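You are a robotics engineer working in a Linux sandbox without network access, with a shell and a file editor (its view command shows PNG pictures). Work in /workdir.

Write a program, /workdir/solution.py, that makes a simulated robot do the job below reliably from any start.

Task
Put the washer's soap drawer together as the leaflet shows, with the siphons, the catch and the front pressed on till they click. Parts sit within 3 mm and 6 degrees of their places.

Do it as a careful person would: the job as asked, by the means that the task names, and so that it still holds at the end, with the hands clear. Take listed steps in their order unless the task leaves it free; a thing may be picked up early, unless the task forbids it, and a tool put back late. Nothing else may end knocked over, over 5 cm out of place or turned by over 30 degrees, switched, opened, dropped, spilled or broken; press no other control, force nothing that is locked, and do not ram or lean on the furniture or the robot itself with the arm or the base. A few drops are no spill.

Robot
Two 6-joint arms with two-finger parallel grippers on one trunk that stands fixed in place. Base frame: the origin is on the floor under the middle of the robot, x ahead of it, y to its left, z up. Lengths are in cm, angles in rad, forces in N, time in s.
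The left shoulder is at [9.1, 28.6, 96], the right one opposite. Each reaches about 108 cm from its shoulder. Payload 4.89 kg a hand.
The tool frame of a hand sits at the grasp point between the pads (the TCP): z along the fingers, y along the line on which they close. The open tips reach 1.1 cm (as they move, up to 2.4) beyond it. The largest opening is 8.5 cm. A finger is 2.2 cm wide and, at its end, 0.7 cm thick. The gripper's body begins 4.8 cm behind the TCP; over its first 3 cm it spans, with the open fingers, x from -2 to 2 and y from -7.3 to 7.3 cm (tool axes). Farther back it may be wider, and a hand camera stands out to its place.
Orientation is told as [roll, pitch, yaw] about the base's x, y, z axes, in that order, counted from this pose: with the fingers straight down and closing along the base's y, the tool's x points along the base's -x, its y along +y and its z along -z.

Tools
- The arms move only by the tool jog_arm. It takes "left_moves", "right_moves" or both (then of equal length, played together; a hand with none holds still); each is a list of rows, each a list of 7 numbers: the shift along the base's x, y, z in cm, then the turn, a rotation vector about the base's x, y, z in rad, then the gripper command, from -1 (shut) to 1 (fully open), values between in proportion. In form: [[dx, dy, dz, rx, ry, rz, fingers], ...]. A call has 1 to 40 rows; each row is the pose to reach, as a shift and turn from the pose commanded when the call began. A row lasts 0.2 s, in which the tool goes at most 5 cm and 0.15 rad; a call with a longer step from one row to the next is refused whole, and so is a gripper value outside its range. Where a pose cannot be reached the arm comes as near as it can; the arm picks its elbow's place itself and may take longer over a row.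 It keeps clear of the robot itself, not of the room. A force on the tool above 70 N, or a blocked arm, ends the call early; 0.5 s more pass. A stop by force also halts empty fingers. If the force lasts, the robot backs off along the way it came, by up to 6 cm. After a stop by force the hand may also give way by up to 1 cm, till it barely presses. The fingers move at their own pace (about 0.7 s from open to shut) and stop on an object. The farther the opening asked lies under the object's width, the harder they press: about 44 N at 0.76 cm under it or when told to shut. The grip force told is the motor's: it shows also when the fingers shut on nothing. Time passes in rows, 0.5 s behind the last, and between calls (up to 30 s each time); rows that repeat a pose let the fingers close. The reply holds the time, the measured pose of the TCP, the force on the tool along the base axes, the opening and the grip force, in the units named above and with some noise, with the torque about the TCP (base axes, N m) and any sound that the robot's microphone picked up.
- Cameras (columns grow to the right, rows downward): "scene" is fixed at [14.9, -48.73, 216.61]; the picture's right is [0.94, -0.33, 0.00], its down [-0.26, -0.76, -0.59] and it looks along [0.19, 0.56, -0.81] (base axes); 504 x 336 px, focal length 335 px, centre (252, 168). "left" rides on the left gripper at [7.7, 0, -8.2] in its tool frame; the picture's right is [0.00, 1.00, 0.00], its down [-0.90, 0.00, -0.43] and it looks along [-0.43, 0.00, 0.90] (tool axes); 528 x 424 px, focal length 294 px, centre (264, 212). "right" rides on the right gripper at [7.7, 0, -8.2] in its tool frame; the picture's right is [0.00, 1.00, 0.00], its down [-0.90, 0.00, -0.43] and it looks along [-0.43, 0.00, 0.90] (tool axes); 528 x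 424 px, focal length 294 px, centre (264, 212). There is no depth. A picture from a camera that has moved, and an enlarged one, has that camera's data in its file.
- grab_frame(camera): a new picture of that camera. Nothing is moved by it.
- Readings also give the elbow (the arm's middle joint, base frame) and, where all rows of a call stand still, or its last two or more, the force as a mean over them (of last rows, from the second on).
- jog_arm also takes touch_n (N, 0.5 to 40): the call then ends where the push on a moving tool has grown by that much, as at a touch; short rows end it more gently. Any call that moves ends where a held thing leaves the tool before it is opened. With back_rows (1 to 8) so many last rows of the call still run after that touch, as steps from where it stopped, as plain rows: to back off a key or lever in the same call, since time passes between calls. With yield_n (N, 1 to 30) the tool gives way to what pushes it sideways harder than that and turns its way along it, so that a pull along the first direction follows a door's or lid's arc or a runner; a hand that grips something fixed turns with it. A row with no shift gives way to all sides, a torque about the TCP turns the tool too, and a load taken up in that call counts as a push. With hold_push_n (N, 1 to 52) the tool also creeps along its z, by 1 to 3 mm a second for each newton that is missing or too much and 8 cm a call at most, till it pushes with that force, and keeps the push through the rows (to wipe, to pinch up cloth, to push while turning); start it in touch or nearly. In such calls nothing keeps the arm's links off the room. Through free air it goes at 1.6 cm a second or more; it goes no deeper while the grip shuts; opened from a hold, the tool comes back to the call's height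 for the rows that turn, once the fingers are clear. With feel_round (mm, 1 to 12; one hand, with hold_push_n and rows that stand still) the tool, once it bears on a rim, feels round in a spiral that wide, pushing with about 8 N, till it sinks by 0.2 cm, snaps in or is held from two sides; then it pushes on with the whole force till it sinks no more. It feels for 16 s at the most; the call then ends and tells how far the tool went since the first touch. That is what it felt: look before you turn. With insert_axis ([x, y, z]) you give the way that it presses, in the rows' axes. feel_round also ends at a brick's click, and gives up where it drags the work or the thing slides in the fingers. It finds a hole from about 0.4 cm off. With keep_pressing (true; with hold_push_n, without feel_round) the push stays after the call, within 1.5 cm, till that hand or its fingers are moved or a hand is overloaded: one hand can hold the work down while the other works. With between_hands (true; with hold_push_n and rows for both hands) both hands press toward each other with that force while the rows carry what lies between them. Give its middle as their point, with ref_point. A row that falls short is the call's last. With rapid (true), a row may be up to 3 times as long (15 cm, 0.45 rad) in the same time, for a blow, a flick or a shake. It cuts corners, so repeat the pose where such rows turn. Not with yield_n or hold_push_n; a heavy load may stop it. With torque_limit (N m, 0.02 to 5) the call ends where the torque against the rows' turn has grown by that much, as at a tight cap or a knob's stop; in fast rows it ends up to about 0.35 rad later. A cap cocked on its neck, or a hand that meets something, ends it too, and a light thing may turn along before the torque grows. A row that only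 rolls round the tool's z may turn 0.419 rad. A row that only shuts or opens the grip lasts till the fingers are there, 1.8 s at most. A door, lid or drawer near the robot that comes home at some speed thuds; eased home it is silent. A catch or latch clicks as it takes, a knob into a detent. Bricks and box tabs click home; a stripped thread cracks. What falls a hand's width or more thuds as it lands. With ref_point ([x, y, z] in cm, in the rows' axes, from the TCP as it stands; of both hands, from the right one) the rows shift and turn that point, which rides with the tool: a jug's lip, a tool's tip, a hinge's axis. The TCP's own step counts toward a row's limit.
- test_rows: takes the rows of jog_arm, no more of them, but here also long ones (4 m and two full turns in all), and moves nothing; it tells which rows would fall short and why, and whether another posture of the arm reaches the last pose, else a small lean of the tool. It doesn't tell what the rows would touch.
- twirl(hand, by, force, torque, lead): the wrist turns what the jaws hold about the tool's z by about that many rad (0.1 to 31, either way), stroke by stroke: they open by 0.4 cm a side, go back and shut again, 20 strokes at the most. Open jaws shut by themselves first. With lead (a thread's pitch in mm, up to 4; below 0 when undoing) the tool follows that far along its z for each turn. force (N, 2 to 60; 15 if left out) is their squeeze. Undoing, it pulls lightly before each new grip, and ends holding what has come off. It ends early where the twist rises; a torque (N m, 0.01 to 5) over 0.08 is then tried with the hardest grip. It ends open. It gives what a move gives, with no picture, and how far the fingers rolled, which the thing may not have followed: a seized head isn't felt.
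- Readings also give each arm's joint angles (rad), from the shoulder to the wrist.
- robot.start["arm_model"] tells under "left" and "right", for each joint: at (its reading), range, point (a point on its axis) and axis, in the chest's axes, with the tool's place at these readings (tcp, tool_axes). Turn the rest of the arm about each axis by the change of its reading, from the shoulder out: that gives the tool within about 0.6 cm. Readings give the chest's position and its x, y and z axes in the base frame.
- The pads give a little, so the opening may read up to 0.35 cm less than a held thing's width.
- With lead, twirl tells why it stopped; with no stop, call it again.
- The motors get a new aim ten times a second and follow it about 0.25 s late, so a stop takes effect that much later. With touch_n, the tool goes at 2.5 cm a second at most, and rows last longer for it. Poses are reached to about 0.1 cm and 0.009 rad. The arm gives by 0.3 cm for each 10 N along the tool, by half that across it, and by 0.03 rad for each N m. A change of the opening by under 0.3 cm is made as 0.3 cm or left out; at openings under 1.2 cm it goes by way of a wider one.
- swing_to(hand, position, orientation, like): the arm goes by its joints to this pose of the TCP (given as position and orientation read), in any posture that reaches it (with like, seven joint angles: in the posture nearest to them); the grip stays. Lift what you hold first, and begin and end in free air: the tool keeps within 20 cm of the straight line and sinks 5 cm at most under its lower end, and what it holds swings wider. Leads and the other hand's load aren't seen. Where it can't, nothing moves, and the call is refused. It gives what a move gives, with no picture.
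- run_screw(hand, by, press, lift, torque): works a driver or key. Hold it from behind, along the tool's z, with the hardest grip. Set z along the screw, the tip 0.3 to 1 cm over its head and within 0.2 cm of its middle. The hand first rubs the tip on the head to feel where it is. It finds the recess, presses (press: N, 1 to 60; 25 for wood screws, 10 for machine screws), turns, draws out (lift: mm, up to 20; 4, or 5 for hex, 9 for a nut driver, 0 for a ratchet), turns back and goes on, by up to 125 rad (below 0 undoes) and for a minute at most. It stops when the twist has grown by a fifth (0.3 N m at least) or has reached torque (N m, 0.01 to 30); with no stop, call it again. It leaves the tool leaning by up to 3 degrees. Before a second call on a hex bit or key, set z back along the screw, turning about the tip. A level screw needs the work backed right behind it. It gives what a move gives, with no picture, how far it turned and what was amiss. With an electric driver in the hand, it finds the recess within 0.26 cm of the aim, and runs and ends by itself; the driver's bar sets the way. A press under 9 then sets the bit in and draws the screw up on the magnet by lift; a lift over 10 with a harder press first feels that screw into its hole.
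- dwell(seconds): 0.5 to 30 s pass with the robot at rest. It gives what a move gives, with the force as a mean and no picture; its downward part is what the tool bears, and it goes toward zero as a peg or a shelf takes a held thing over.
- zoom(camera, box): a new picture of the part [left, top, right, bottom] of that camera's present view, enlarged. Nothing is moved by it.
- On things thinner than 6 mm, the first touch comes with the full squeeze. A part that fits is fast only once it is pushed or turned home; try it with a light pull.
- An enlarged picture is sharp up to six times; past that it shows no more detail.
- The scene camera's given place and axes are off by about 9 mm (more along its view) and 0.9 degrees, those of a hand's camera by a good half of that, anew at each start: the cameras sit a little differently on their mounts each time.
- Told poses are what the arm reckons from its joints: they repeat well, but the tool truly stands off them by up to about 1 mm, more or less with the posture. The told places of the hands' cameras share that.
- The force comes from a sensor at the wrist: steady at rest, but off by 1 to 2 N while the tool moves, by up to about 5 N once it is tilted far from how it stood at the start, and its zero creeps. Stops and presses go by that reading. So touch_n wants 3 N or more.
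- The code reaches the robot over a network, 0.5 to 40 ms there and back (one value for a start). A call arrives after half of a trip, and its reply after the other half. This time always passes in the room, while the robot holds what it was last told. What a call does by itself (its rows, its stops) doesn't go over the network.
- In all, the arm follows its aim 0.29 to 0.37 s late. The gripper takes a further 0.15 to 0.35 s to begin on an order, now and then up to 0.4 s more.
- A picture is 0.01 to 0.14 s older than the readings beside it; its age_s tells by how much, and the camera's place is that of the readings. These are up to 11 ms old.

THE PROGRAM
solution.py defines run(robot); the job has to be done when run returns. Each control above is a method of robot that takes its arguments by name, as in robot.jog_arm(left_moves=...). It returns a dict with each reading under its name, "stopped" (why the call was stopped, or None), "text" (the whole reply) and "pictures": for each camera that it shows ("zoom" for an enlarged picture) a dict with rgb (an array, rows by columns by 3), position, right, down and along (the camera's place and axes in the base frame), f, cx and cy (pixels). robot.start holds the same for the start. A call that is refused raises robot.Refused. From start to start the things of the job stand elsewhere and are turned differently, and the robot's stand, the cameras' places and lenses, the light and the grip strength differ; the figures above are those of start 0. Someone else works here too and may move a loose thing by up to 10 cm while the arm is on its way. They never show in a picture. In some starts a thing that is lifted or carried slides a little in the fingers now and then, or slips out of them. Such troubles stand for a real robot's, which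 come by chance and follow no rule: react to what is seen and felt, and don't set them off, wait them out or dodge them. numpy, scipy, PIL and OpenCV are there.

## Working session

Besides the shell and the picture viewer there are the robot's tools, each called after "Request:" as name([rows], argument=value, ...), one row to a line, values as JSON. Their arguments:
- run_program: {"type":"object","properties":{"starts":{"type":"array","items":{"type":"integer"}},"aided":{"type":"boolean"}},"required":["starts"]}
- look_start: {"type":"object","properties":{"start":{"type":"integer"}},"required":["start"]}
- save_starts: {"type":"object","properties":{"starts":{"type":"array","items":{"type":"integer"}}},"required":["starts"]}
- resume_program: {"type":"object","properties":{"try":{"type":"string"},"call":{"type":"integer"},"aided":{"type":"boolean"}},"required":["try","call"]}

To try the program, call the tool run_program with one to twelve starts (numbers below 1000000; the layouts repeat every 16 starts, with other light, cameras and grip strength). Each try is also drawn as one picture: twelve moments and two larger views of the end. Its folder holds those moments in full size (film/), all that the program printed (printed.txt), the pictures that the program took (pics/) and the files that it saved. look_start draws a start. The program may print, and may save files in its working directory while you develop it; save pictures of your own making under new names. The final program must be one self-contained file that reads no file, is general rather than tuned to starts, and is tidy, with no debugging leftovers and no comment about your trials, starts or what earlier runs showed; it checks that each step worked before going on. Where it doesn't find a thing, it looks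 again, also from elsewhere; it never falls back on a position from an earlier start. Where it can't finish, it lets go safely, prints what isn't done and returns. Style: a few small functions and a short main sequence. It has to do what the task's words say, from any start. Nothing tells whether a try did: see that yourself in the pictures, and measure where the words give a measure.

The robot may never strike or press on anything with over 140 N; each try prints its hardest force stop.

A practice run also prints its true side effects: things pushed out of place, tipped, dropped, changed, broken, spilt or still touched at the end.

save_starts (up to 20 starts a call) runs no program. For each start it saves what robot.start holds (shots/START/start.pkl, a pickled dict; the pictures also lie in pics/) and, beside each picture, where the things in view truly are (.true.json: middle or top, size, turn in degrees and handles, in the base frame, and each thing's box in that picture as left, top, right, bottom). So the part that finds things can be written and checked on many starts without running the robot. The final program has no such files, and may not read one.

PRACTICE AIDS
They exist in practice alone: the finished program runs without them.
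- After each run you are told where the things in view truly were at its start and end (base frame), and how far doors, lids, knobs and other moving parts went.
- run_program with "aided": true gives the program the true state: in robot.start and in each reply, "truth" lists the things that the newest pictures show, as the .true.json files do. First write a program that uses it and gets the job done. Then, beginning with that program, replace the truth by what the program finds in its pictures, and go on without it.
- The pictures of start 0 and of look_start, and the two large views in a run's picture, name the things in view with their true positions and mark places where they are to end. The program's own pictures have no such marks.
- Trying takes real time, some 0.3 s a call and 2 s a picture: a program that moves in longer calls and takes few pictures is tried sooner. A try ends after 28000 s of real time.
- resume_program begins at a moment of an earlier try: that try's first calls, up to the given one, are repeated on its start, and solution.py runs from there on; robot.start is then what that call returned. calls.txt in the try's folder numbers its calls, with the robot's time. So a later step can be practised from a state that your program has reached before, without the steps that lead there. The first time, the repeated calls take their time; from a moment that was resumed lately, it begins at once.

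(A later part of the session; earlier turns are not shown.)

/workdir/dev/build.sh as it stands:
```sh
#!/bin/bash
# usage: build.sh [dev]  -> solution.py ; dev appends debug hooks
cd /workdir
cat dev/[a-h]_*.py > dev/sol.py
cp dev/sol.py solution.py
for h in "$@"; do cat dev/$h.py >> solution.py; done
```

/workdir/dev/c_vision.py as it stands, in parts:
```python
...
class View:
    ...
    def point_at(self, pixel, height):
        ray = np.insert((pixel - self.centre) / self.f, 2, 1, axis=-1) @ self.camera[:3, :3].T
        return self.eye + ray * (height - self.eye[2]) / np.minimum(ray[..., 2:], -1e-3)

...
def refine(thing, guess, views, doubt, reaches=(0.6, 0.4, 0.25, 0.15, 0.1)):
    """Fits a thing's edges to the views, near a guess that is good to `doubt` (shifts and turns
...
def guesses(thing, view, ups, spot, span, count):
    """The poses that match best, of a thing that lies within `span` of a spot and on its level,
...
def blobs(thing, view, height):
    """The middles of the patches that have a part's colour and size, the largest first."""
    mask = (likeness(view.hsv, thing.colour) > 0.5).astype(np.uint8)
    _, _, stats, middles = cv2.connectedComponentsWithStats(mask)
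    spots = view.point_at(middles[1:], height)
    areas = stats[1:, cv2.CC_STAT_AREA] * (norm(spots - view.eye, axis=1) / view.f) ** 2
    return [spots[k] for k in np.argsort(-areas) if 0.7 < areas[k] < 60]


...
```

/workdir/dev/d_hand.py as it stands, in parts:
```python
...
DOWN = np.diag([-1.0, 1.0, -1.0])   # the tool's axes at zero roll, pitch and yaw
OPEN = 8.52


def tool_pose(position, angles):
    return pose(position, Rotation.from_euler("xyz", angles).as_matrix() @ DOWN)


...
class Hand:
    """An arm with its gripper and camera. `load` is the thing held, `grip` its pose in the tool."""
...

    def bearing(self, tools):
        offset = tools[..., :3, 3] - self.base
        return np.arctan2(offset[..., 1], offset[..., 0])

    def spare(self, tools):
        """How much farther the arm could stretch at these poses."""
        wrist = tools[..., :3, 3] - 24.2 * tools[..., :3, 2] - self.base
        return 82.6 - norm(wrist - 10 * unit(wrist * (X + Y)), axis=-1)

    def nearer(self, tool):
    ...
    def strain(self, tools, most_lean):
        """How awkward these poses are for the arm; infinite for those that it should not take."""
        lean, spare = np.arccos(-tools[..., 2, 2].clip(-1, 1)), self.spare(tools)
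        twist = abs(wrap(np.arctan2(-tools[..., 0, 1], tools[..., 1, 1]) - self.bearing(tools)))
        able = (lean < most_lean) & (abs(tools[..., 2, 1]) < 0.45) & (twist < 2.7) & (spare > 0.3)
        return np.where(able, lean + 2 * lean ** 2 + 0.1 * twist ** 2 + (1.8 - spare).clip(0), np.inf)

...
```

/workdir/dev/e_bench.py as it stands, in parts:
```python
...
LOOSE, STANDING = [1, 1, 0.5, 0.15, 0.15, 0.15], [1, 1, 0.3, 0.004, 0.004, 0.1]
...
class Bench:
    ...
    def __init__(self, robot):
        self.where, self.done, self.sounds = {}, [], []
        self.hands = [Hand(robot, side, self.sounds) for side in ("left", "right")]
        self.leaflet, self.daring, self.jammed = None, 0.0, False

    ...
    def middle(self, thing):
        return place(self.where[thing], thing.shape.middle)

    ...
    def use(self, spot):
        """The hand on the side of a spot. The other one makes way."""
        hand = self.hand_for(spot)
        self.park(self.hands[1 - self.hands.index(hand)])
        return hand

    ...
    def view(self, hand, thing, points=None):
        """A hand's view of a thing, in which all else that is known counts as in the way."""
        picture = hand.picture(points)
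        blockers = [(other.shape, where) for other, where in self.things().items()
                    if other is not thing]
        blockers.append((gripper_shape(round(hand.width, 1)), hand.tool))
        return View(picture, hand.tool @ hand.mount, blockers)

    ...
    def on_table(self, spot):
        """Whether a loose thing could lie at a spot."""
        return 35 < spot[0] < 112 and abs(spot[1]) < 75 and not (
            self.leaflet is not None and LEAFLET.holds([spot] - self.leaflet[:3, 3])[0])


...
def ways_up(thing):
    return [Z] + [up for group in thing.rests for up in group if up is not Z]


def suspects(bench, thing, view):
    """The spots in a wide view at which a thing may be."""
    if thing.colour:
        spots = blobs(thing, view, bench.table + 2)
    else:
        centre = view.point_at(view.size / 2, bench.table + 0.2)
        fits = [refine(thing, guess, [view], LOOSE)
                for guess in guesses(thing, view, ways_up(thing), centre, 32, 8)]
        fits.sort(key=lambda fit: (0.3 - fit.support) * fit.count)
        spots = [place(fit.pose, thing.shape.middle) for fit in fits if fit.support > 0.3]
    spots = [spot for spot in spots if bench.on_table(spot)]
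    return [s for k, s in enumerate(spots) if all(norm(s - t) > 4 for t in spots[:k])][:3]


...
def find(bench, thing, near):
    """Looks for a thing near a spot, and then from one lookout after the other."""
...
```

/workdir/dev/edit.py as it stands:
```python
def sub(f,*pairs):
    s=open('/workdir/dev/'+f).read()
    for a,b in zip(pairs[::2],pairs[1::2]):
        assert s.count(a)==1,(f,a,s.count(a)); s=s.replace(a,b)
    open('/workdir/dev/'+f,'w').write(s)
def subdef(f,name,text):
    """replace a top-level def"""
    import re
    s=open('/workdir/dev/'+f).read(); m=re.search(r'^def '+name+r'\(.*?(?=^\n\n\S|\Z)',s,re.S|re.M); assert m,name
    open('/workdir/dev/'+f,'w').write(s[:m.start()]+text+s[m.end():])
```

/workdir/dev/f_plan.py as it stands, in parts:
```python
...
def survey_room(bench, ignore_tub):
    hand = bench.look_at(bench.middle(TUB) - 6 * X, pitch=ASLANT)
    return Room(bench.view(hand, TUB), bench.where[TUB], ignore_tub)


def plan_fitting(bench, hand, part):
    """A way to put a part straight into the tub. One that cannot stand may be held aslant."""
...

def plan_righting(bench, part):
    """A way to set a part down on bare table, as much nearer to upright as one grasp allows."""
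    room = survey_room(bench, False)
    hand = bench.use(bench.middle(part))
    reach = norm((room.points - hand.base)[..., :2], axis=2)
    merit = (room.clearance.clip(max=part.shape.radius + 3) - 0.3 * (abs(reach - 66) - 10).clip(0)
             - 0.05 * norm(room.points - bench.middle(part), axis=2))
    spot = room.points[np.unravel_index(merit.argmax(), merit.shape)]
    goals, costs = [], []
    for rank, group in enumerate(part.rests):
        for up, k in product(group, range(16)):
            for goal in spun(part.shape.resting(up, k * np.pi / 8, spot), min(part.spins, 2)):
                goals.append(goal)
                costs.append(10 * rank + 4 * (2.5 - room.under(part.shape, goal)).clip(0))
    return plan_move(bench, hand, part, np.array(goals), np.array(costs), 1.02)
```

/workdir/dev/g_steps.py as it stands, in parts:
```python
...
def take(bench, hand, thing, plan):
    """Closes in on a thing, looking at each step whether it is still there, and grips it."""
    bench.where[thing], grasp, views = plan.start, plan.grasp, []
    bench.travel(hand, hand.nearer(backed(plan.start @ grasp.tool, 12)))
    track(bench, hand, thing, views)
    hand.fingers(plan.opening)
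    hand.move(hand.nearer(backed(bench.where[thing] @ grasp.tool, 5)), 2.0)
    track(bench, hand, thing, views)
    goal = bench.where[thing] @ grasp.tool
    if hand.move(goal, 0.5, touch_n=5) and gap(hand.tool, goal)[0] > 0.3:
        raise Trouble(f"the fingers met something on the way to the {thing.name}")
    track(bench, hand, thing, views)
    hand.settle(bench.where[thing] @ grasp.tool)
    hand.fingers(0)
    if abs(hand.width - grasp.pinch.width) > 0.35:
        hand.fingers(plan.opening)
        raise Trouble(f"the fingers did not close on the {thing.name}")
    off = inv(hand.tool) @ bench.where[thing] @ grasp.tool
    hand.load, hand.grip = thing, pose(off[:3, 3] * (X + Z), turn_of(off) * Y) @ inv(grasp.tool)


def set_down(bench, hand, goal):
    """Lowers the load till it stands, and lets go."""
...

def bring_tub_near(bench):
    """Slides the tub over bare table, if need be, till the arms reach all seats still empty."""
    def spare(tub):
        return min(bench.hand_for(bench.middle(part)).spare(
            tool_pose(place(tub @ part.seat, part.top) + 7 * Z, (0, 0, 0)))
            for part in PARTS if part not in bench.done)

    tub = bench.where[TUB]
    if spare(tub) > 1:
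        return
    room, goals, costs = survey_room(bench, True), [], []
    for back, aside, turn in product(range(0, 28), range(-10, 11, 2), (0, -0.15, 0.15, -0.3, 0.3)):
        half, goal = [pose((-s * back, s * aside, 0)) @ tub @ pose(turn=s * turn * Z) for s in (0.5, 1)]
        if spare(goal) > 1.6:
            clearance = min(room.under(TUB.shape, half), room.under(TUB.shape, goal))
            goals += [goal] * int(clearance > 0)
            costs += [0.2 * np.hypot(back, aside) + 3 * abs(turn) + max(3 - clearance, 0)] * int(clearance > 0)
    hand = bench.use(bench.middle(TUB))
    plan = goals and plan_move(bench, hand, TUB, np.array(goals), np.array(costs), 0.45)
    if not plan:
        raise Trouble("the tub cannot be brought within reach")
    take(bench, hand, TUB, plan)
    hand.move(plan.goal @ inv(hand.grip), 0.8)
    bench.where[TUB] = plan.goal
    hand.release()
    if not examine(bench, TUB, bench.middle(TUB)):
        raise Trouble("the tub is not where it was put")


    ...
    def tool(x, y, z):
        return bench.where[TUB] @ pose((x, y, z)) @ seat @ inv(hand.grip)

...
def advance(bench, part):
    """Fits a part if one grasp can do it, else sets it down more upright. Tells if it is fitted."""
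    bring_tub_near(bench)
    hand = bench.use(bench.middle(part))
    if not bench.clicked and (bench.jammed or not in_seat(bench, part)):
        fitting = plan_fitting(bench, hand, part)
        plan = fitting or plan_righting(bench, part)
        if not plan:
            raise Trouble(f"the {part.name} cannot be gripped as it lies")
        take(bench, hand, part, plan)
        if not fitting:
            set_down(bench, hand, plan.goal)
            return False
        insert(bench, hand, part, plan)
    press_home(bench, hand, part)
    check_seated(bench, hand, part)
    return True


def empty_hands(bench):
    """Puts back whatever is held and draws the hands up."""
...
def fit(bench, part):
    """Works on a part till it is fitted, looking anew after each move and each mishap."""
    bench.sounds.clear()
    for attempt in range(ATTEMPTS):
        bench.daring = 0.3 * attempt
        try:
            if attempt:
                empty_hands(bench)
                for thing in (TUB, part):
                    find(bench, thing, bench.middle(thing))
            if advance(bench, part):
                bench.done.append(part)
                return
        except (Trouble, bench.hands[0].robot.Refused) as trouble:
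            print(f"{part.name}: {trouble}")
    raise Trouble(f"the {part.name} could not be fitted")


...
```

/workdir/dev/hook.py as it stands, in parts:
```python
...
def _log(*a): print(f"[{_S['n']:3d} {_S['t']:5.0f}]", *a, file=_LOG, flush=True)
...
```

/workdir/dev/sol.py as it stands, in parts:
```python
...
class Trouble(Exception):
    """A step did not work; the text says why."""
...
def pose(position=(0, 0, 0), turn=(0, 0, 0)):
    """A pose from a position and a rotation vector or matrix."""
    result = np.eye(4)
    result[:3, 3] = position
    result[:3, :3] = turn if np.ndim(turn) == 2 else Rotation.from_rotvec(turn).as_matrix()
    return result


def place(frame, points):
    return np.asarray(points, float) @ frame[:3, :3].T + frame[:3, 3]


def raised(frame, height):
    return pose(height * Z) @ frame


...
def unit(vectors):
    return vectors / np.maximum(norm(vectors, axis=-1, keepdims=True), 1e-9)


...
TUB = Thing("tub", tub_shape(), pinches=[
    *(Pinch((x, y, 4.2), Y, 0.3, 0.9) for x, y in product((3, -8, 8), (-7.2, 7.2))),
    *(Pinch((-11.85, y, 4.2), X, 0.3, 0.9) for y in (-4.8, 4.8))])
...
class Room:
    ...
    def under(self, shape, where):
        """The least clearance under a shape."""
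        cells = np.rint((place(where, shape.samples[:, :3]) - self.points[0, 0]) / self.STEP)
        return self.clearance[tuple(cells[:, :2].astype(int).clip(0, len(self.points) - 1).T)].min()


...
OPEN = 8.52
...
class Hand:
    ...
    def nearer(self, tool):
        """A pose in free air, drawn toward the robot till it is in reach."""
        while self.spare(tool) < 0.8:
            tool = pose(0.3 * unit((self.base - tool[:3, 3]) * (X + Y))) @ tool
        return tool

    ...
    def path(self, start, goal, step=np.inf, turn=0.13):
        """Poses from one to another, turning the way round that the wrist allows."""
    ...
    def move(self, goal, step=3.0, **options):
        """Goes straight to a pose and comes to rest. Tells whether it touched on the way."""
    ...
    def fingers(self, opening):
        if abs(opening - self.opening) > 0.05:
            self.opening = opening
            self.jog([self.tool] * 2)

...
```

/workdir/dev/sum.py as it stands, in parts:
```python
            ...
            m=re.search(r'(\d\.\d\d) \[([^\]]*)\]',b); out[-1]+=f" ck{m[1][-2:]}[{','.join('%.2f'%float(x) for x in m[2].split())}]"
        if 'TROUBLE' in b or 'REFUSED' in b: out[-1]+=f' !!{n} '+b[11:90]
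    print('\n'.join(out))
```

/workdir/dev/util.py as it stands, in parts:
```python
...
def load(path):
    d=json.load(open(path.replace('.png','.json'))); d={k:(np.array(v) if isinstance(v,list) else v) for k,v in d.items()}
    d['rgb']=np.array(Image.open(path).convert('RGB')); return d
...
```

View /tmp/m.png

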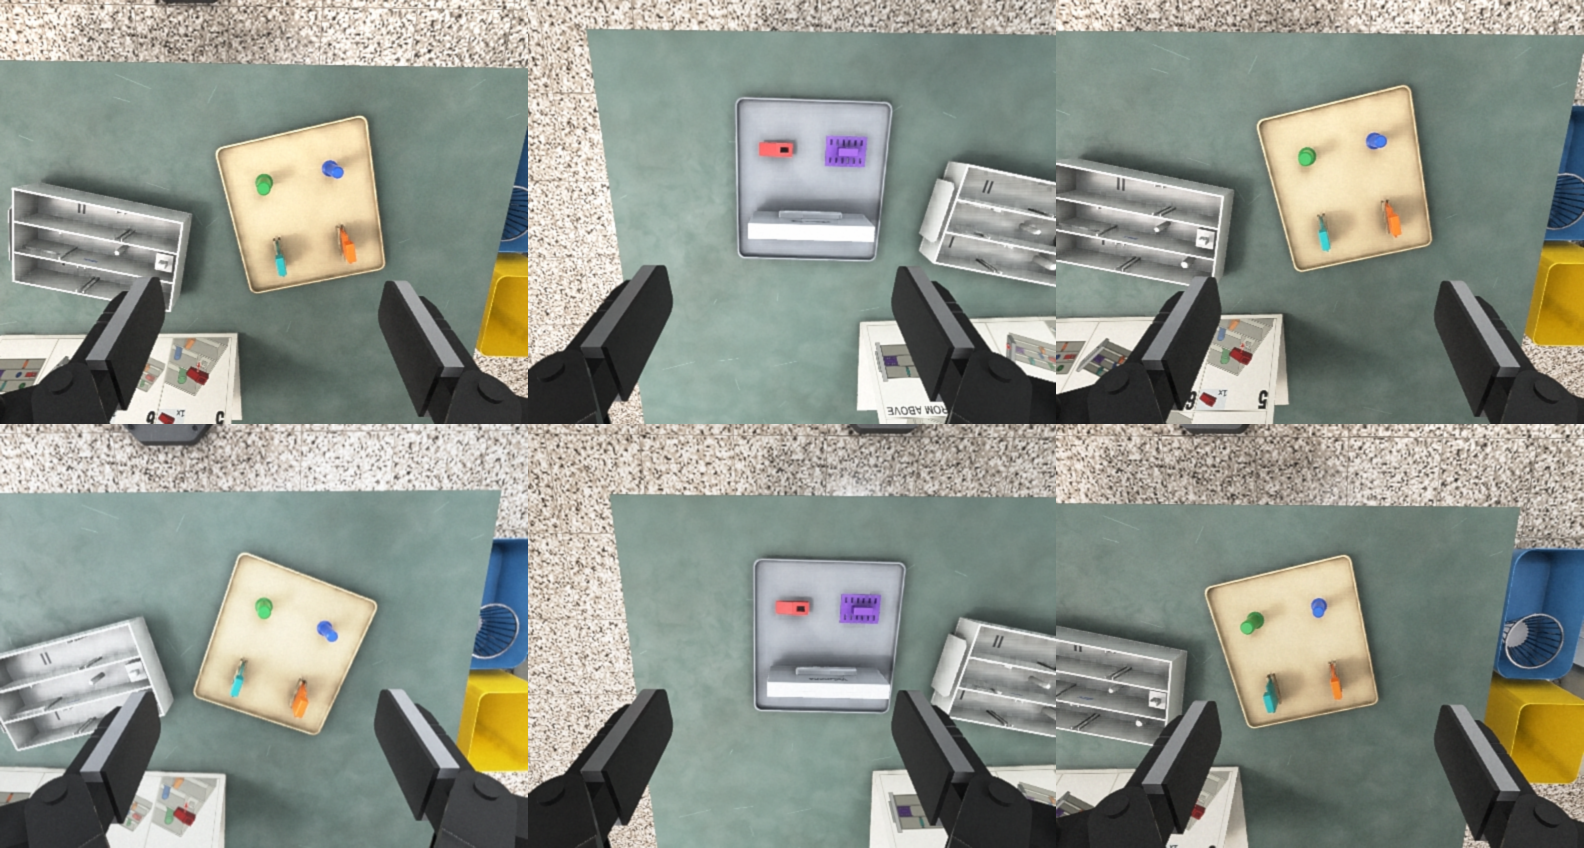

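```bash
cd /workdir/dev && python3 - <<'EOF'
from edit import *
subdef('e_bench.py','suspects','''def suspects(bench, thing, view):
    """The spots in a wide view at which a thing may be, the likeliest first."""
    floor, centre = bench.table + 0.2, view.point_at(view.size / 2, bench.table)
    areas = [(spot, 3, 2) for spot in blobs(thing, view, floor + 2)] if thing.colour else [(centre, 32, 8)]
    fits = [refine(thing, guess, [view], LOOSE) for spot, span, count in areas if bench.on_table(spot)
            for guess in guesses(thing, view, ways_up(thing), np.r_[spot[:2], floor], span, count)]
    fits.sort(key=lambda fit: (0.3 - fit.support) * fit.count)
    spots = [place(fit.pose, thing.shape.middle) for fit in fits
             if fit.support > (0.15 if thing.colour else 0.3)]
    return [spot for k, spot in enumerate(spots) if bench.on_table(spot)
            and all(norm(spot - earlier) > 4 for earlier in spots[:k])][:3]
''')
sub('c_vision.py','''for k in np.argsort(-areas) if 0.7 < areas[k] < 60]''','''for k in np.argsort(-areas) if 0.7 < areas[k] < 60][:20]''')
sub('e_bench.py','''self.leaflet, self.daring, self.jammed = None, 0.0, False''','''self.leaflet, self.daring, self.jammed, self.handled = None, 0.0, False, TUB''')
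sub('f_plan.py','''def plan_righting(bench, part):
    """A way to set a part down on bare table, as much nearer to upright as one grasp allows."""
    room = survey_room(bench, False)
    hand = bench.use(bench.middle(part))
''','''def plan_righting(bench, hand, part, room):
    """A way to set a part down on bare table, as much nearer to upright as one grasp allows."""
''')
sub('g_steps.py','''    bench.where[thing], grasp, views = plan.start, plan.grasp, []
''','''    bench.where[thing], bench.handled, grasp, views = plan.start, thing, plan.grasp, []
''','''def bring_tub_near(bench):''','''def rearrange(bench, part):
    """Sets a part down where it can be gripped anew or, if it is hemmed in, a loose neighbour."""
    def distance(thing):
        outline = place(bench.where[thing], thing.shape.samples[:, :3])
        return (thing is not part) * norm(outline - bench.middle(part), axis=1).min()

    room = survey_room(bench, False)
    for thing in sorted((thing for thing in PARTS if thing not in bench.done), key=distance):
        if distance(thing) < part.shape.radius + 4:
            hand = bench.use(bench.middle(thing))
            plan = plan_righting(bench, hand, thing, room)
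            if plan:
                take(bench, hand, thing, plan)
                return set_down(bench, hand, plan.goal)
    raise Trouble(f"the {part.name} cannot be gripped as it lies")


def bring_tub_near(bench):''','''        fitting = plan_fitting(bench, hand, part)
        plan = fitting or plan_righting(bench, part)
        if not plan:
            raise Trouble(f"the {part.name} cannot be gripped as it lies")
        take(bench, hand, part, plan)
        if not fitting:
            set_down(bench, hand, plan.goal)
            return False
''','''        plan = plan_fitting(bench, hand, part)
        if not plan:
            rearrange(bench, part)
            return False
        take(bench, hand, part, plan)
''','''                for thing in (TUB, part):
                    find(bench, thing, bench.middle(thing))
''','''                for thing in dict.fromkeys((TUB, bench.handled, part)):
                    if thing not in bench.done:
                        find(bench, thing, bench.middle(thing))
''')
EOF
cat > drop.py <<'EOF'


# ---- practice only: let each part fall once, and go on after a failure
_rng = np.random.default_rng()
_dropped = set()
_insert = insert
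def insert(bench, hand, part, plan):
    if part in _dropped or part.name not in _DROP: return _insert(bench, hand, part, plan)
    _dropped.add(part)
    share = _rng.choice(_SHARES); up = _rng.uniform(3, 7) if share == 0 else 7.5
    hand.move(hand.nearer(raised(hand.tool, up)), 1.5)
    way = hand.path(hand.tool, hand.nearer(raised(plan.goal @ inv(hand.grip), 7 - (plan.goal[2, 3] - bench.table) + .4)), 1.0)
    goal = way[min(int(share * _rng.uniform(.85, 1) * len(way)), len(way) - 1)] if share else hand.tool
    hand.move(hand.nearer(goal @ pose(turn=_rng.uniform(-_TILT, _TILT, 3) * (X + Y))))
    _log("DROP", part.name, share, hand.tool[:3, 3]); hand.load = None; hand.fingers(OPEN)
    raise Trouble("dropped on purpose")
_fit = fit
def fit(bench, part):
    try: _fit(bench, part)
    except Trouble as t: print("FAILED", t); empty_hands(bench)
ATTEMPTS = 7
_DROP = [p.name for p in PARTS]; _SHARES = [0, 0, 0.5]; _TILT = 0.2
EOF
cat >> sum.py <<'EOF'
EOF
python3 - <<'EOF'
from edit import *
sub('sum.py',"""        if b.startswith('examine'): out[-1]+=' ex'+('' if 'True' in b else 'FAIL')+re.search(r'last (\\S+)',b)[1][-2:]
""","""        if b.startswith('examine'): out[-1]+=' ex'+('T' if 'tub' in b else '')+('' if 'True' in b else 'FAIL')+re.search(r'last (\\S+)',b)[1][-2:]+('' if 'tub' in b or 'False' in b else '@'+','.join('%.0f'%float(x) for x in re.findall(r'\\[([^\\]]*)\\]',b)[0].split())+' up'+','.join('%.1f'%float(x) for x in re.findall(r'\\[([^\\]]*)\\]',b)[1].split())+(' tt'+b.split('tilt ')[1] if 'tilt ' in b else ''))
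        if b.startswith('DROP'): out[-1]+=' DROP'
""","""if 'TROUBLE' in b or 'REFUSED' in b: out[-1]""","""if ('TROUBLE' in b or 'REFUSED' in b) and 'purpose' not in b: out[-1]""")
EOF
cd .. && dev/build.sh hook drop
```

```text
(no output)
```

Request:
run_program(starts=[72,76], aided=true)

```text
start 72: the program ran to its end; ended at 319 s after 181 calls; force stops 0; side effects: none; picture: runs/019_start72/film.png
truly, at the start (base frame, cm): dispenser drawer tub middle [80.1, 3.5, 76.5], turned -76.0 degrees; orange gate middle [82.9, 37.7, 77.3], turned -111.0 degrees; teal baffle middle [79.4, 28.4, 77.3], turned -111.0 degrees; softener grille middle [68.6, -24.0, 75.7], turned -90.0 degrees; blue siphon middle [72.1, 41.8, 77.1], turned -111.0 degrees; green siphon middle [68.6, 32.4, 77.1], turned -111.0 degrees; release catch middle [68.5, -34.3, 75.2], turned -90.0 degrees; drawer front middle [78.5, -29.0, 77.8], turned 180.0 degrees; siphon tray middle [75.5, 35.1, 74.9], turned -111.0 degrees; drawer front tray middle [73.5, -29.0, 74.7], turned -90.0 degrees
truly, at the end (base frame, cm): dispenser drawer tub middle [80.0, 1.7, 76.5], turned -76.0 degrees; orange gate middle [82.9, 37.7, 77.3], turned -111.0 degrees; teal baffle middle [79.4, 28.4, 77.3], turned -111.0 degrees; softener grille middle [68.6, -24.0, 75.7], turned -90.0 degrees; blue siphon middle [72.1, 41.8, 77.1], turned -111.0 degrees; green siphon middle [67.3, 20.1, 75.1], turned -111.0 degrees; release catch middle [68.5, -34.3, 75.2], turned -90.0 degrees; drawer front middle [78.5, -29.0, 77.8], turned 180.0 degrees; siphon tray middle [75.5, 35.1, 74.9], turned -111.0 degrees; drawer front tray middle [73.5, -29.0, 74.7], turned -90.0 degrees
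green siphon: dropped on purpose
green siphon: the left arm does not reach
green siphon: the left arm does not reach
green siphon: the left arm does not reach
green siphon: the left arm does not reach
green siphon: the left arm does not reach
FAILED the green siphon could not be fitted
Stopped: the left arm does not reach
Stopped: the left arm does not reach
Not fitted: green siphon, blue siphon, teal baffle, orange gate, grille, catch, front

start 76: the program ran to its end; ended at 475 s after 273 calls; force stops 0; side effects: none; picture: runs/019_start76/film.png
truly, at the start (base frame, cm): dispenser drawer tub middle [75.2, -6.8, 76.5], turned -101.0 degrees; orange gate middle [80.8, 34.2, 77.3], turned -100.0 degrees; teal baffle middle [79.0, 24.3, 77.3], turned -100.0 degrees; softener grille middle [68.6, -37.5, 75.7], turned -73.0 degrees; blue siphon middle [69.4, 36.2, 77.1], turned -100.0 degrees; green siphon middle [67.7, 26.4, 77.1], turned -100.0 degrees; release catch middle [71.6, -47.3, 75.2], turned -73.0 degrees; drawer front middle [79.6, -39.4, 77.8], turned -163.0 degrees; siphon tray middle [74.0, 30.3, 74.9], turned -100.0 degrees; drawer front tray middle [74.9, -40.8, 74.7], turned -73.0 degrees
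truly, at the end (base frame, cm): dispenser drawer tub middle [75.3, -6.8, 76.5], turned -101.0 degrees; orange gate middle [80.8, 34.2, 77.3], turned -100.0 degrees; teal baffle middle [79.0, 24.3, 77.3], turned -100.0 degrees; softener grille middle [68.6, -37.5, 75.7], turned -73.0 degrees; blue siphon middle [69.4, 36.2, 77.1], turned -100.0 degrees; green siphon middle [59.7, -0.8, 75.1], turned 136.0 degrees; release catch middle [71.6, -47.3, 75.2], turned -73.0 degrees; drawer front middle [79.6, -39.4, 77.8], turned -163.0 degrees; drawer front tray middle [74.9, -40.8, 74.7], turned -73.0 degrees; siphon tray middle [74.0, 30.3, 74.9], turned -100.0 degrees
green siphon: dropped on purpose
green siphon: the green siphon slipped out of the fingers
green siphon: the right arm does not reach
green siphon: the right arm does not reach
FAILED the green siphon could not be fitted
Stopped: the right arm does not reach
Stopped: the right arm does not reach
Not fitted: green siphon, blue siphon, teal baffle, orange gate, grille, catch, front
```

```bash
cd /workdir && python3 dev/sum.py runs/019_* | cut -c1-230 | grep -v "^tub"; for d in runs/019_*; do grep -n -m1 -B7 -A3 "does not reach" $d/log.txt | cut -c1-260; done; python3 -c "
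import pickle,glob;s=pickle.load(open(glob.glob('shots/*/start.pkl')[0],'rb'));m=s['arm_model']['left'];print({k:m[k] for k in m})"
```

```text
== runs/019_start72
74 green : TUB p0,0,-76>0,0,-76 c0.00 T91 T88 T88 exT80 p0,0,-4>0,0,-20 c0.00 t80 t78 t57 DROP exT86 ex90@73,33,76 up1.0,-0.0,-0.1 tt93
134 green : NOPLAN p1,4,5>0,5,-23 c0.90 t83 t84 t73 SETDOWN exT87 ex98@67,20,75 up1.0,-0.0,-0.1 tt93
170 green : NOPLAN p0,48,-22>0,-45,-23 c1.60 !!174 take the left arm does not reach !!175 empty_hands the left arm does not reach !!176 empty_hands the left arm does not reach !!177 empty_hands the left arm does not reach !!178 em
== runs/019_start76
74 green : p0,0,-11>0,0,-33 c0.00 t83 t82 t57 DROP exT83 ex98@67,9,75 up1.0,-0.1,-0.1 tt93
111 green : NOPLAN p-4,48,180>0,-45,-45 c1.15 t99 t97 t94 SETDOWN exT82 ex99@62,3,76 up-0.0,0.0,1.0 tt0
159 green : p0,0,-39>0,0,-33 c0.00 t95 t91 t91 | !!171 insert the green siphon slipped out of the fingers exT81 ex98@64,-3,75 up1.0,-0.2,-0.1 tt93
192 green : NOPLAN p11,3,-39>0,5,22 c0.90 t00 t99 t93 SETDOWN exT83 ex98@60,-8,75 up1.0,-0.0,-0.1 tt93
229 green : NOPLAN p0,4,22>0,5,45 c1.15 t99 t00 t96 SETDOWN exT85 ex97@60,-1,75 up1.0,-0.1,-0.1 tt93
265 green : NOPLAN p-8,49,39>0,-45,22 c1.60 !!269 take the right arm does not reach !!270 empty_hands the right arm does not reach !!271 empty_hands the right arm does not reach !!272 empty_hands the right arm does not reach
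163-[170   303] examine green siphon True 1.2s ev 413 vs 30 last 0.98 [67.15 20.17 75.22] yaw -27.9 up [ 1.   -0.01 -0.06] ERR [-0.15  0.07  0.12] truth yaw -111.0 tilt 93
164-[170   303] advance green siphon
165-[170   303] plan green siphon 0.0s NONE
166-[171   306]     jog l 7 [ 58.56   1.51 105.69] [0.0, -0.251, 0.002] F [0.1, 0.7, -0.7] w 8.53   
167-[173   306] plan green siphon left 0.1s (0, 0, 4) [0. 1. 0.] cost 1.60 open 2.7 [  0.  48. -22.] [ -0. -45. -23.] goal [61.79 15.11 74.1 ] up [0. 0. 1.]
168-[173   306] take green siphon
169-[174   310]     jog l 13 [73.29 15.47 86.76] [0.007, 0.737, -0.363] F [-1.4, -0.6, 1.5] w 8.53   left hand out of reach, approached as far as the arm can: row 12 (row 12: joint 3 at its end (1 is at the shou 
170:[174   310] TROUBLE in take the left arm does not reach
171-[174   310] empty_hands
172-[175   311]     jog l 5 [73.3  15.44 86.84] [0.007, 0.737, -0.362] F [-1.4, -0.7, 1.5] w 8.53   left hand out of reach, approached as far as the arm can: row 1 (row 1: joint 3 at its end (1 is at the should 
173-[175   311] TROUBLE in empty_hands the left arm does not reach
267-[265   461] examine green siphon True 1.2s ev 401 vs 78 last 0.97 [59.77 -0.84 75.03] yaw -13.1 up [ 0.99 -0.11 -0.07] ERR [ 0.07 -0.04 -0.07] truth yaw 136.0 tilt 93
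268-[265   461] advance green siphon
269-[265   461] plan green siphon 0.0s NONE
270-[266   464]     jog r 7 [ 55.03  -6.94 105.32] [0.0, -0.25, 0.0] F [-0.7, 0.1, -0.8] w 8.51   
271-[268   464] plan green siphon right 0.1s (0, 0, 4) [0. 1. 0.] cost 1.60 open 4.5 [-8. 49. 39.] [  0. -45.  22.] goal [59.82 -8.91 74.07] up [0. 0. 1.]
272-[268   464] take green siphon
273-[269   468]     jog r 15 [62.24  3.23 86.83] [-0.119, 0.747, 0.616] F [2.7, 1.7, 2.6] w 8.51   right hand out of reach, approached as far as the arm can: row 13 (row 13: joint 3 at its end (1 is at the sho 
274:[269   468] TROUBLE in take the right arm does not reach
275-[269   468] empty_hands
276-[270   468]     jog r 5 [62.22  3.17 86.98] [-0.12, 0.747, 0.616] F [2.8, 1.9, 2.7] w 8.51   right hand out of reach, approached as far as the arm can: row 1 (row 1: joint 3 at its end (1 is at the shoul 
277-[270   468] TROUBLE in empty_hands the right arm does not reach
{'at': [-0.06877, 0.09966, 0.0, 1.75999, 1.85912, 1.57027, -0.06859], 'range': [[-2.96706, 2.96706], [-1.65806, 1.95477], [0.0, 0.0], [0.03491, 2.86234], [-1.15192, 4.76475], [-2.96706, 2.96706], [-3.05433, 3.05433]], 'point': [[6.0, 42.0, 0.0], [6.95, 28.23, 0.0], [6.95, 28.23, 0.0], [10.27, 41.59, 42.29], [47.75, 44.17, 31.12], [48.63, 31.5, 31.12], [58.6, 32.18, 21.12]], 'axis': [[0.0, 0.0, -1.0], [-0.0687, 0.9976, 0.0], [0.0, 0.0, 0.0], [-0.0687, 0.9976, 0.0], [0.0687, -0.9976, 0.0], [0.9976, 0.0687, -0.0006], [0.0006, 0.0005, 1.0]], 'slides': [False, False, False, False, False, False, False], 'tcp': [58.59, 32.18, 6.91], 'tool_axes': [[-1.0, -0.0001, 0.0006], [-0.0001, 1.0, -0.0005], [-0.0006, -0.0005, -1.0]]}
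```

```bash
cd /workdir/dev && python3 - <<'EOF'
from edit import *
sub('d_hand.py','''    def bearing(self, tools):
        offset = tools[..., :3, 3] - self.base
        return np.arctan2(offset[..., 1], offset[..., 0])

    def spare(self, tools):
        """How much farther the arm could stretch at these poses."""
        wrist = tools[..., :3, 3] - 24.2 * tools[..., :3, 2] - self.base
        return 82.6 - norm(wrist - 10 * unit(wrist * (X + Y)), axis=-1)
''','''    def wrist(self, tools):
        return tools[..., :3, 3] - WRIST_BACK * tools[..., :3, 2] - self.base

    def bearing(self, tools):
        """The direction in which the arm points at these poses."""
        x, y, _ = np.moveaxis(self.wrist(tools), -1, 0)
        return np.arctan2(y, x) + np.sign(self.base[1]) * np.arcsin(WRIST_ASIDE / np.hypot(x, y))

    def spare(self, tools):
        """How much farther the arm could stretch at these poses."""
        angle = self.bearing(tools)
        normal = np.stack([-np.sin(angle), np.cos(angle), 0 * angle], -1)
        arm = self.wrist(tools) - WRIST_AHEAD * unit(np.cross(tools[..., :3, 2], normal))
        return ARM_LENGTH - norm(np.cross(arm, normal), axis=-1)
''','''OPEN = 8.52
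''','''OPEN = 8.52
ARM_LENGTH, WRIST_AHEAD, WRIST_ASIDE, WRIST_BACK = 81.6, 10.0, 13.4, 24.2
''','''(twist < 2.7)''','''(twist < 2.8)''')
sub('f_plan.py','''                costs.append(10 * rank + 4 * (2.5 - room.under(part.shape, goal)).clip(0))
''','''                top_away = goal[:3, 2] @ unit((spot - hand.base) * (X + Y))
                costs.append(10 * rank + 2 * top_away
                             + 4 * (2.5 - room.under(part.shape, goal)).clip(0))
''','''    """A way to set a part down on bare table, as much nearer to upright as one grasp allows."""''','''    """A way to set a part down on bare table, as much nearer to upright as one grasp allows.
    If it has to lie, its top is to point at the robot: so the next grasp can right it."""''',
'''part.shape.radius + 3)''','''part.shape.radius + 7)''')
EOF
cat > v5.py <<'EOF'
from util import *
s=pickle.load(open(glob.glob('/workdir/shots/*/start.pkl')[0],'rb'))
class R: start=s
for side,p,o in (('left',(73.29,15.47,86.76),(0.007,0.737,-0.363)),('right',(62.24,3.23,86.83),(-0.119,0.747,0.616)),('left',s['left_position'],s['left_orientation']),('right',s['right_position'],s['right_orientation'])):
    h=Hand(R,side,[]); t=tool_pose(p,o); print(side,h.spare(t),h.bearing(t),s[side+'_joint angles'][0])
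EOF
python3 v5.py; cd .. && dev/build.sh hook drop
```

```text
left 0.003688368388793606 -0.22332761654172864 -0.068
right -0.08777485198096713 0.5466606637296596 0.302
left 29.499403511992604 0.06838682806454338 -0.068
right 25.621164008218123 0.30206684956953234 0.302
```

Request:
run_program(starts=[72,76], aided=true)

```text
start 72: the program ran to its end; ended at 1758 s after 1032 calls; force stops 0; side effects: none; picture: runs/020_start72/film.png
truly, at the start (base frame, cm): dispenser drawer tub middle [80.1, 3.5, 76.5], turned -76.0 degrees; orange gate middle [82.9, 37.7, 77.3], turned -111.0 degrees; teal baffle middle [79.4, 28.4, 77.3], turned -111.0 degrees; softener grille middle [68.6, -24.0, 75.7], turned -90.0 degrees; blue siphon middle [72.1, 41.8, 77.1], turned -111.0 degrees; green siphon middle [68.6, 32.4, 77.1], turned -111.0 degrees; release catch middle [68.5, -34.3, 75.2], turned -90.0 degrees; drawer front middle [78.5, -29.0, 77.8], turned 180.0 degrees; siphon tray middle [75.5, 35.1, 74.9], turned -111.0 degrees; drawer front tray middle [73.5, -29.0, 74.7], turned -90.0 degrees
truly, at the end (base frame, cm): dispenser drawer tub middle [77.8, 5.8, 76.5], turned -76.0 degrees; orange gate middle [72.2, 8.0, 77.3], turned -76.0 degrees; teal baffle middle [82.8, 5.3, 77.3], turned -76.0 degrees; softener grille middle [79.7, -2.2, 78.9], turned -76.0 degrees; blue siphon middle [79.6, 25.0, 75.4], turned 78.0 degrees; green siphon middle [80.6, 14.1, 77.1], turned 157.0 degrees; release catch middle [75.7, 14.4, 78.6], turned -76.0 degrees; drawer front middle [80.9, -7.1, 77.4], turned -76.0 degrees; siphon tray middle [75.0, 33.7, 74.9], turned -109.0 degrees; drawer front tray middle [73.5, -29.0, 74.7], turned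 -90.0 degrees
green siphon: dropped on purpose
green siphon: the fingers met something on the way to the green siphon
blue siphon: dropped on purpose
blue siphon: the fingers did not close on the blue siphon
blue siphon: the fingers did not close on the blue siphon
blue siphon: the fingers met something on the way to the blue siphon
blue siphon: the fingers met something on the way to the blue siphon
blue siphon: the fingers met something on the way to the blue siphon
FAILED the blue siphon could not be fitted
teal baffle: dropped on purpose
orange gate: the orange gate is not where it was
orange gate: dropped on purpose
orange gate: the orange gate has shifted in the fingers
grille: dropped on purpose
catch: dropped on purpose
front: dropped on purpose
Not fitted: blue siphon

start 76: the program ran to its end; ended at 1809 s after 987 calls; force stops 0; side effects: none; picture: runs/020_start76/film.png
truly, at the start (base frame, cm): dispenser drawer tub middle [75.2, -6.8, 76.5], turned -101.0 degrees; orange gate middle [80.8, 34.2, 77.3], turned -100.0 degrees; teal baffle middle [79.0, 24.3, 77.3], turned -100.0 degrees; softener grille middle [68.6, -37.5, 75.7], turned -73.0 degrees; blue siphon middle [69.4, 36.2, 77.1], turned -100.0 degrees; green siphon middle [67.7, 26.4, 77.1], turned -100.0 degrees; release catch middle [71.6, -47.3, 75.2], turned -73.0 degrees; drawer front middle [79.6, -39.4, 77.8], turned -163.0 degrees; siphon tray middle [74.0, 30.3, 74.9], turned -100.0 degrees; drawer front tray middle [74.9, -40.8, 74.7], turned -73.0 degrees
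truly, at the end (base frame, cm): dispenser drawer tub middle [75.3, -6.9, 76.5], turned -101.0 degrees; orange gate middle [88.4, 15.2, 76.9], turned -120.0 degrees; teal baffle middle [95.1, 16.1, 74.4], turned 176.0 degrees; softener grille middle [73.8, -15.1, 78.9], turned -101.0 degrees; blue siphon middle [66.9, 38.2, 75.4], turned -141.0 degrees; green siphon middle [81.5, -0.6, 77.1], turned -120.0 degrees; release catch middle [77.0, 1.8, 78.6], turned -101.0 degrees; drawer front middle [60.9, 5.4, 77.4], turned -157.0 degrees; drawer front tray middle [74.8, -40.8, 74.7], turned -73.0 degrees; siphon tray middle [74.4, 28.8, 74.9], turned -97.0 degrees
green siphon: dropped on purpose
blue siphon: dropped on purpose
blue siphon: the fingers met something on the way to the blue siphon
blue siphon: the fingers met something on the way to the blue siphon
blue siphon: the fingers met something on the way to the blue siphon
blue siphon: the fingers met something on the way to the blue siphon
blue siphon: the fingers met something on the way to the blue siphon
blue siphon: the fingers met something on the way to the blue siphon
FAILED the blue siphon could not be fitted
teal baffle: the teal baffle is not where it was
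teal baffle: the teal baffle is not where it was
teal baffle: dropped on purpose
teal baffle: the teal baffle is nowhere to be seen
teal baffle: the teal baffle is nowhere to be seen
teal baffle: the teal baffle is nowhere to be seen
teal baffle: the teal baffle is nowhere to be seen
FAILED the teal baffle could not be fitted
orange gate: the orange gate is not where it was
orange gate: dropped on purpose
orange gate: the orange gate cannot be gripped as it lies
orange gate: the orange gate cannot be gripped as it lies
orange gate: the orange gate cannot be gripped as it lies
orange gate: the orange gate cannot be gripped as it lies
orange gate: the orange gate cannot be gripped as it lies
FAILED the orange gate could not be fitted
grille: dropped on purpose
catch: dropped on purpose
front: dropped on purpose
front: the fingers met something on the way to the front
front: the right arm does not reach
front: the right arm does not reach
front: the right arm does not reach
FAILED the front could not be fitted
Stopped: the right arm does not reach
Stopped: the right arm does not reach
Not fitted: blue siphon, teal baffle, orange gate, front
```

```bash
cd /workdir; python3 dev/sum.py runs/020_* | sed 's/the fingers met something on the way/MET/; s/ exT[0-9]*//g' | cut -c1-200
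```

```text
== runs/020_start72
tub 2861/1728/84 | gre 315/0/00 | blu 251/0/00 | tea 78/-138/58 (10.2s) | ora 180/-67/69 (10.9s) | gri 528/-128/00 | cat 378/126/99 | fro 960/758/85
74 green : TUB p0,0,-76>0,0,-76 c0.00 T93 T90 T92 p0,0,-1>0,0,-8 c0.00 t81 t77 t54 DROP ex80@68,37,76 up1.0,-0.0,-0.0 tt93
130 green : NOPLAN p-14,46,88>0,-45,0 c1.60 t81 t77 !!139 take MET to the green siphon ex82@68,37,76 up1.0,-0.0,-0.0 tt93
158 green : NOPLAN p-18,56,83>0,-34,0 c1.15 t87 t79 t77 SETDOWN ex99@62,19,77 up0.0,-0.0,1.0 tt0
196 green : p0,0,-5>0,0,-8 c0.00 t99 t96 t95 | L94(+0.02,+0.00,-0) T92 L98(+0.01,-0.02,-0) T93 i 20 30 40*snap T91 ck50[-0.00,-0.02,-0.03]
241 blue s: p0,0,8>0,0,-20 c0.00 t66 t85 t49 DROP ex91@80,26,75 up1.0,-0.1,-0.1 tt94
271 blue s: NOPLAN p6,4,-15>0,5,135 c2.05 t89 t79 t75 !!286 take the fingers did not close on the blue siphon ex85@80,26,75 up1.0,-0.1,-0.1 tt94
305 blue s: NOPLAN NOPLAN p0,56,-111>0,-28,-45 c1.15 t56 t52 t48 SETDOWN ex88@64,-8,74 up1.0,-0.0,0.1 tt83 ex90@80,26,76 up1.0,-0.2,-0.1 tt94
356 blue s: TUB p0,0,-76>0,0,-76 c0.00 T91 T94 T92 NOPLAN p1,4,-15>0,5,135 c0.90 t90 t84 t80 !!400 take the fingers did not close on the blue siphon ex92@79,25,75 up1.0,-0.1,-0.1 tt94
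419 blue s: NOPLAN p4,6,-14>0,5,135 c1.60 t87 t96 !!428 take MET to the blue siphon ex92@79,25,75 up1.0,0.0,-0.1 tt94
447 blue s: NOPLAN p-1,-6,-14>0,-7,135 c0.90 t96 t95 !!456 take MET to the blue siphon ex92@79,25,75 up1.0,-0.0,-0.1 tt94
475 blue s: NOPLAN p0,5,-14>0,5,135 c0.90 t90 t98 !!484 take MET to the blue siphon
485 teal b: p0,-26,-45>0,56,-76 c0.45 t94 t94 t95 DROP ex93@59,-4,74 up1.0,-0.0,0.1 tt83
522 teal b: p1,39,49>0,-45,104 c1.15 t93 t93 t88 | L89(+0.03,+0.03,-2) T91 L91(+0.01,-0.01,-0) T90 i 8 T90 ck00[0.05,-0.05,-0.00]
564 orange: p0,0,-110>0,0,-76 c0.00 !!568 track the orange gate is not where it was ex76@82,36,77 up0.1,-0.0,1.0 tt8
584 orange: p1,7,71>0,0,104 c0.00 t75 t70 t69 DROP ex90@71,17,75 up1.0,-0.0,0.1 tt83
616 orange: p-1,-26,-4>0,56,104 c0.45 t94 t93 t94 | L55(+0.03,+0.02,-0) T98 !!633 track_load the orange gate has shifted in the fingers SETDOWN ex88@71,17,75 up1.0,-0.1,0.1 tt83
657 orange: p-3,-26,-2>0,56,104 c0.45 t94 t93 t95 | L59(+0.03,+0.03,+0) T95 L30(-0.13,-0.11,+0) T92 i 8 T95 ck00[0.01,-0.05,-0.04]
695 grille: p0,0,0>0,0,14 c0.30 t00 t00 t00 DROP ex96@76,-15,75 up-0.0,-0.0,1.0 tt0
731 grille: p0,0,103>0,0,104 c0.00 t89 t92 t79 | L00(-0.07,-0.04,+1) T90 L00(+0.01,+0.00,+0) T83 i 8 T92 ck00[0.06,0.02,-0.02]
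770 catch: p0,0,90>0,0,104 c0.00 t97 t97 t97 DROP ex98@68,-14,75 up-0.0,0.0,1.0 tt0
805 catch: p0,0,-35>0,0,-76 c0.00 t98 t00 t99 | L77(+0.00,-0.00,-0) T97 L88(-0.01,+0.02,+0) T96 i 20 30*snap T97 ck00[0.06,0.02,-0.03]
845 front: p0,0,-90>0,0,14 c0.00 t96 t95 t93 DROP ex87@85,-20,77 up1.0,0.1,-0.1 tt84
878 front: NOPLAN p8,-29,-40>0,56,-45 c1.80 t84 t80 t86 SETDOWN ex81@62,-9,82 up-0.0,-1.0,-0.0 tt90
922 front: NOPLAN p0,45,45>0,-45,-45 c0.00 t86 t93 t89 SETDOWN ex82@61,3,78 up-0.0,-0.0,1.0 tt0
962 front: TUB p0,0,-77>0,0,-77 c0.00 T95 T83 T93 p0,0,-45>0,0,13 c0.00 t00 t94 t88 | L76(+0.04,+0.03,+0) T96 L95(+0.06,+0.13,+1) T94 i 20*snap T83 ck98[-0.21,-0.04,-0.01]
== runs/020_start76
tub 2597/1599/83 | gre 305/0/98 | blu 241/0/98 | tea 120/-91/63 (10.2s) | ora 239/-227/75 | gri 524/0/00 | cat 365/169/97 | fro 1017/709/90
74 green : p0,0,-2>0,0,-22 c0.00 t84 t84 t56 DROP ex98@68,26,77 up-0.0,0.0,1.0 tt0
113 green : p0,0,-4>0,0,-22 c0.00 t84 t83 t56 | L84(+0.02,+0.04,-0) T88 L89(+0.04,-0.06,-0) T93 i 20 30*snap T94 ck58[-0.01,-0.05,0.02]
150 blue s: p0,0,10>0,0,-22 c0.00 t81 t99 t55 DROP ex98@67,40,75 up1.0,0.0,-0.0 tt94
188 blue s: NOPLAN p2,-36,-46>0,56,-23 c1.60 t71 t69 !!199 take MET to the blue siphon ex99@67,40,75 up1.0,-0.1,-0.1 tt94
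220 blue s: NOPLAN p7,-37,-49>0,56,-23 c1.60 t81 t77 !!231 take MET to the blue siphon ex97@67,40,75 up1.0,0.0,-0.0 tt94
252 blue s: NOPLAN p0,47,136>0,-45,-23 c1.15 t83 t77 !!264 take MET to the blue siphon ex98@67,39,75 up1.0,-0.0,-0.0 tt94
285 blue s: NOPLAN p-2,-36,-43>0,56,-23 c1.35 t74 t37 !!296 take MET to the blue siphon ex98@67,39,75 up1.0,0.0,-0.1 tt94
317 blue s: NOPLAN p-1,48,136>0,-45,-23 c1.15 t85 t78 !!329 take MET to the blue siphon ex99@67,38,75 up1.0,-0.2,-0.1 tt94
350 blue s: NOPLAN p5,48,139>0,-45,-23 c1.60 t87 t75 !!361 take MET to the blue siphon
362 teal b: p0,0,-100>0,0,-101 c0.00 !!367 track the teal baffle is not where it was ex51@80,23,77 up-0.0,0.0,1.0 tt8
386 teal b: p0,0,83>0,0,79 c0.00 !!389 track the teal baffle is not where it was ex56@80,23,77 up0.1,0.0,1.0 tt8
407 teal b: p0,3,83>0,11,79 c0.00 t57 t63 t64 DROP !!462 find the teal baffle is nowhere to be seen !!498 find the teal baffle is nowhere to be seen !!534 find the teal baffle is nowhere to be seen !!
570 orange: p0,0,80>0,0,79 c0.00 !!574 track the orange gate is not where it was ex76@81,33,77 up-0.1,-0.0,1.0 tt6
592 orange: p1,-6,84>0,0,79 c0.00 t70 t59 t62 DROP ex93@88,15,77 up-0.0,0.0,-1.0 tt180
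630 orange: NOPLAN NOPLAN !!634 advance the orange gate cannot be gripped as it lies ex89@88,15,77 up0.0,-0.0,-1.0 tt180
651 orange: NOPLAN NOPLAN !!655 advance the orange gate cannot be gripped as it lies ex93@88,15,77 up0.0,-0.0,-1.0 tt180
672 orange: NOPLAN NOPLAN !!676 advance the orange gate cannot be gripped as it lies ex94@88,15,77 up-0.0,-0.0,-1.0 tt180
693 orange: NOPLAN NOPLAN !!697 advance the orange gate cannot be gripped as it lies ex94@88,15,77 up0.0,-0.0,-1.0 tt180
714 orange: NOPLAN NOPLAN !!718 advance the orange gate cannot be gripped as it lies
718 grille: p0,0,17>0,0,-11 c0.30 t98 t00 t99 DROP ex99@69,-37,76 up-0.0,0.0,1.0 tt0
751 grille: p0,0,6>0,0,-11 c0.30 t99 t00 t00 | L00(+0.00,-0.03,-1) T95 L97(+0.12,+0.48,+0) T93 i 8 T96 ck41[0.04,-0.04,-0.02]
789 catch: p0,0,107>0,0,79 c0.00 t93 t94 t99 DROP ex98@71,-48,75 up0.0,0.0,1.0 tt0
820 catch: p0,0,111>0,0,79 c0.00 t92 t94 t98 | L00(-0.06,+0.34,-1) T94 L95(-0.04,+0.09,-2) T97 i 20 30*snap T95 ck98[-0.00,0.01,-0.02]
864 front: p0,0,-73>0,0,-11 c0.00 t95 t92 t92 DROP ex87@82,-38,76 up1.0,-0.0,0.1 tt83
896 front: NOPLAN p-8,32,91>0,-56,-67 c1.50 t68 t35 !!904 take MET to the front ex78@80,-38,76 up1.0,0.0,0.0 tt90
922 front: NOPLAN p0,34,102>0,-56,-67 c1.95 t76 t82 t95 SETDOWN ex80@61,-25,83 up0.0,-1.0,-0.0 tt90
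959 front: NOPLAN p0,-45,21>0,45,112 c0.30 t91 t76 t83 SETDOWN !!981 find the right arm does not reach !!982 empty_hands the right arm does not reach !!983 empty_hands the right arm does not reach !!9
```

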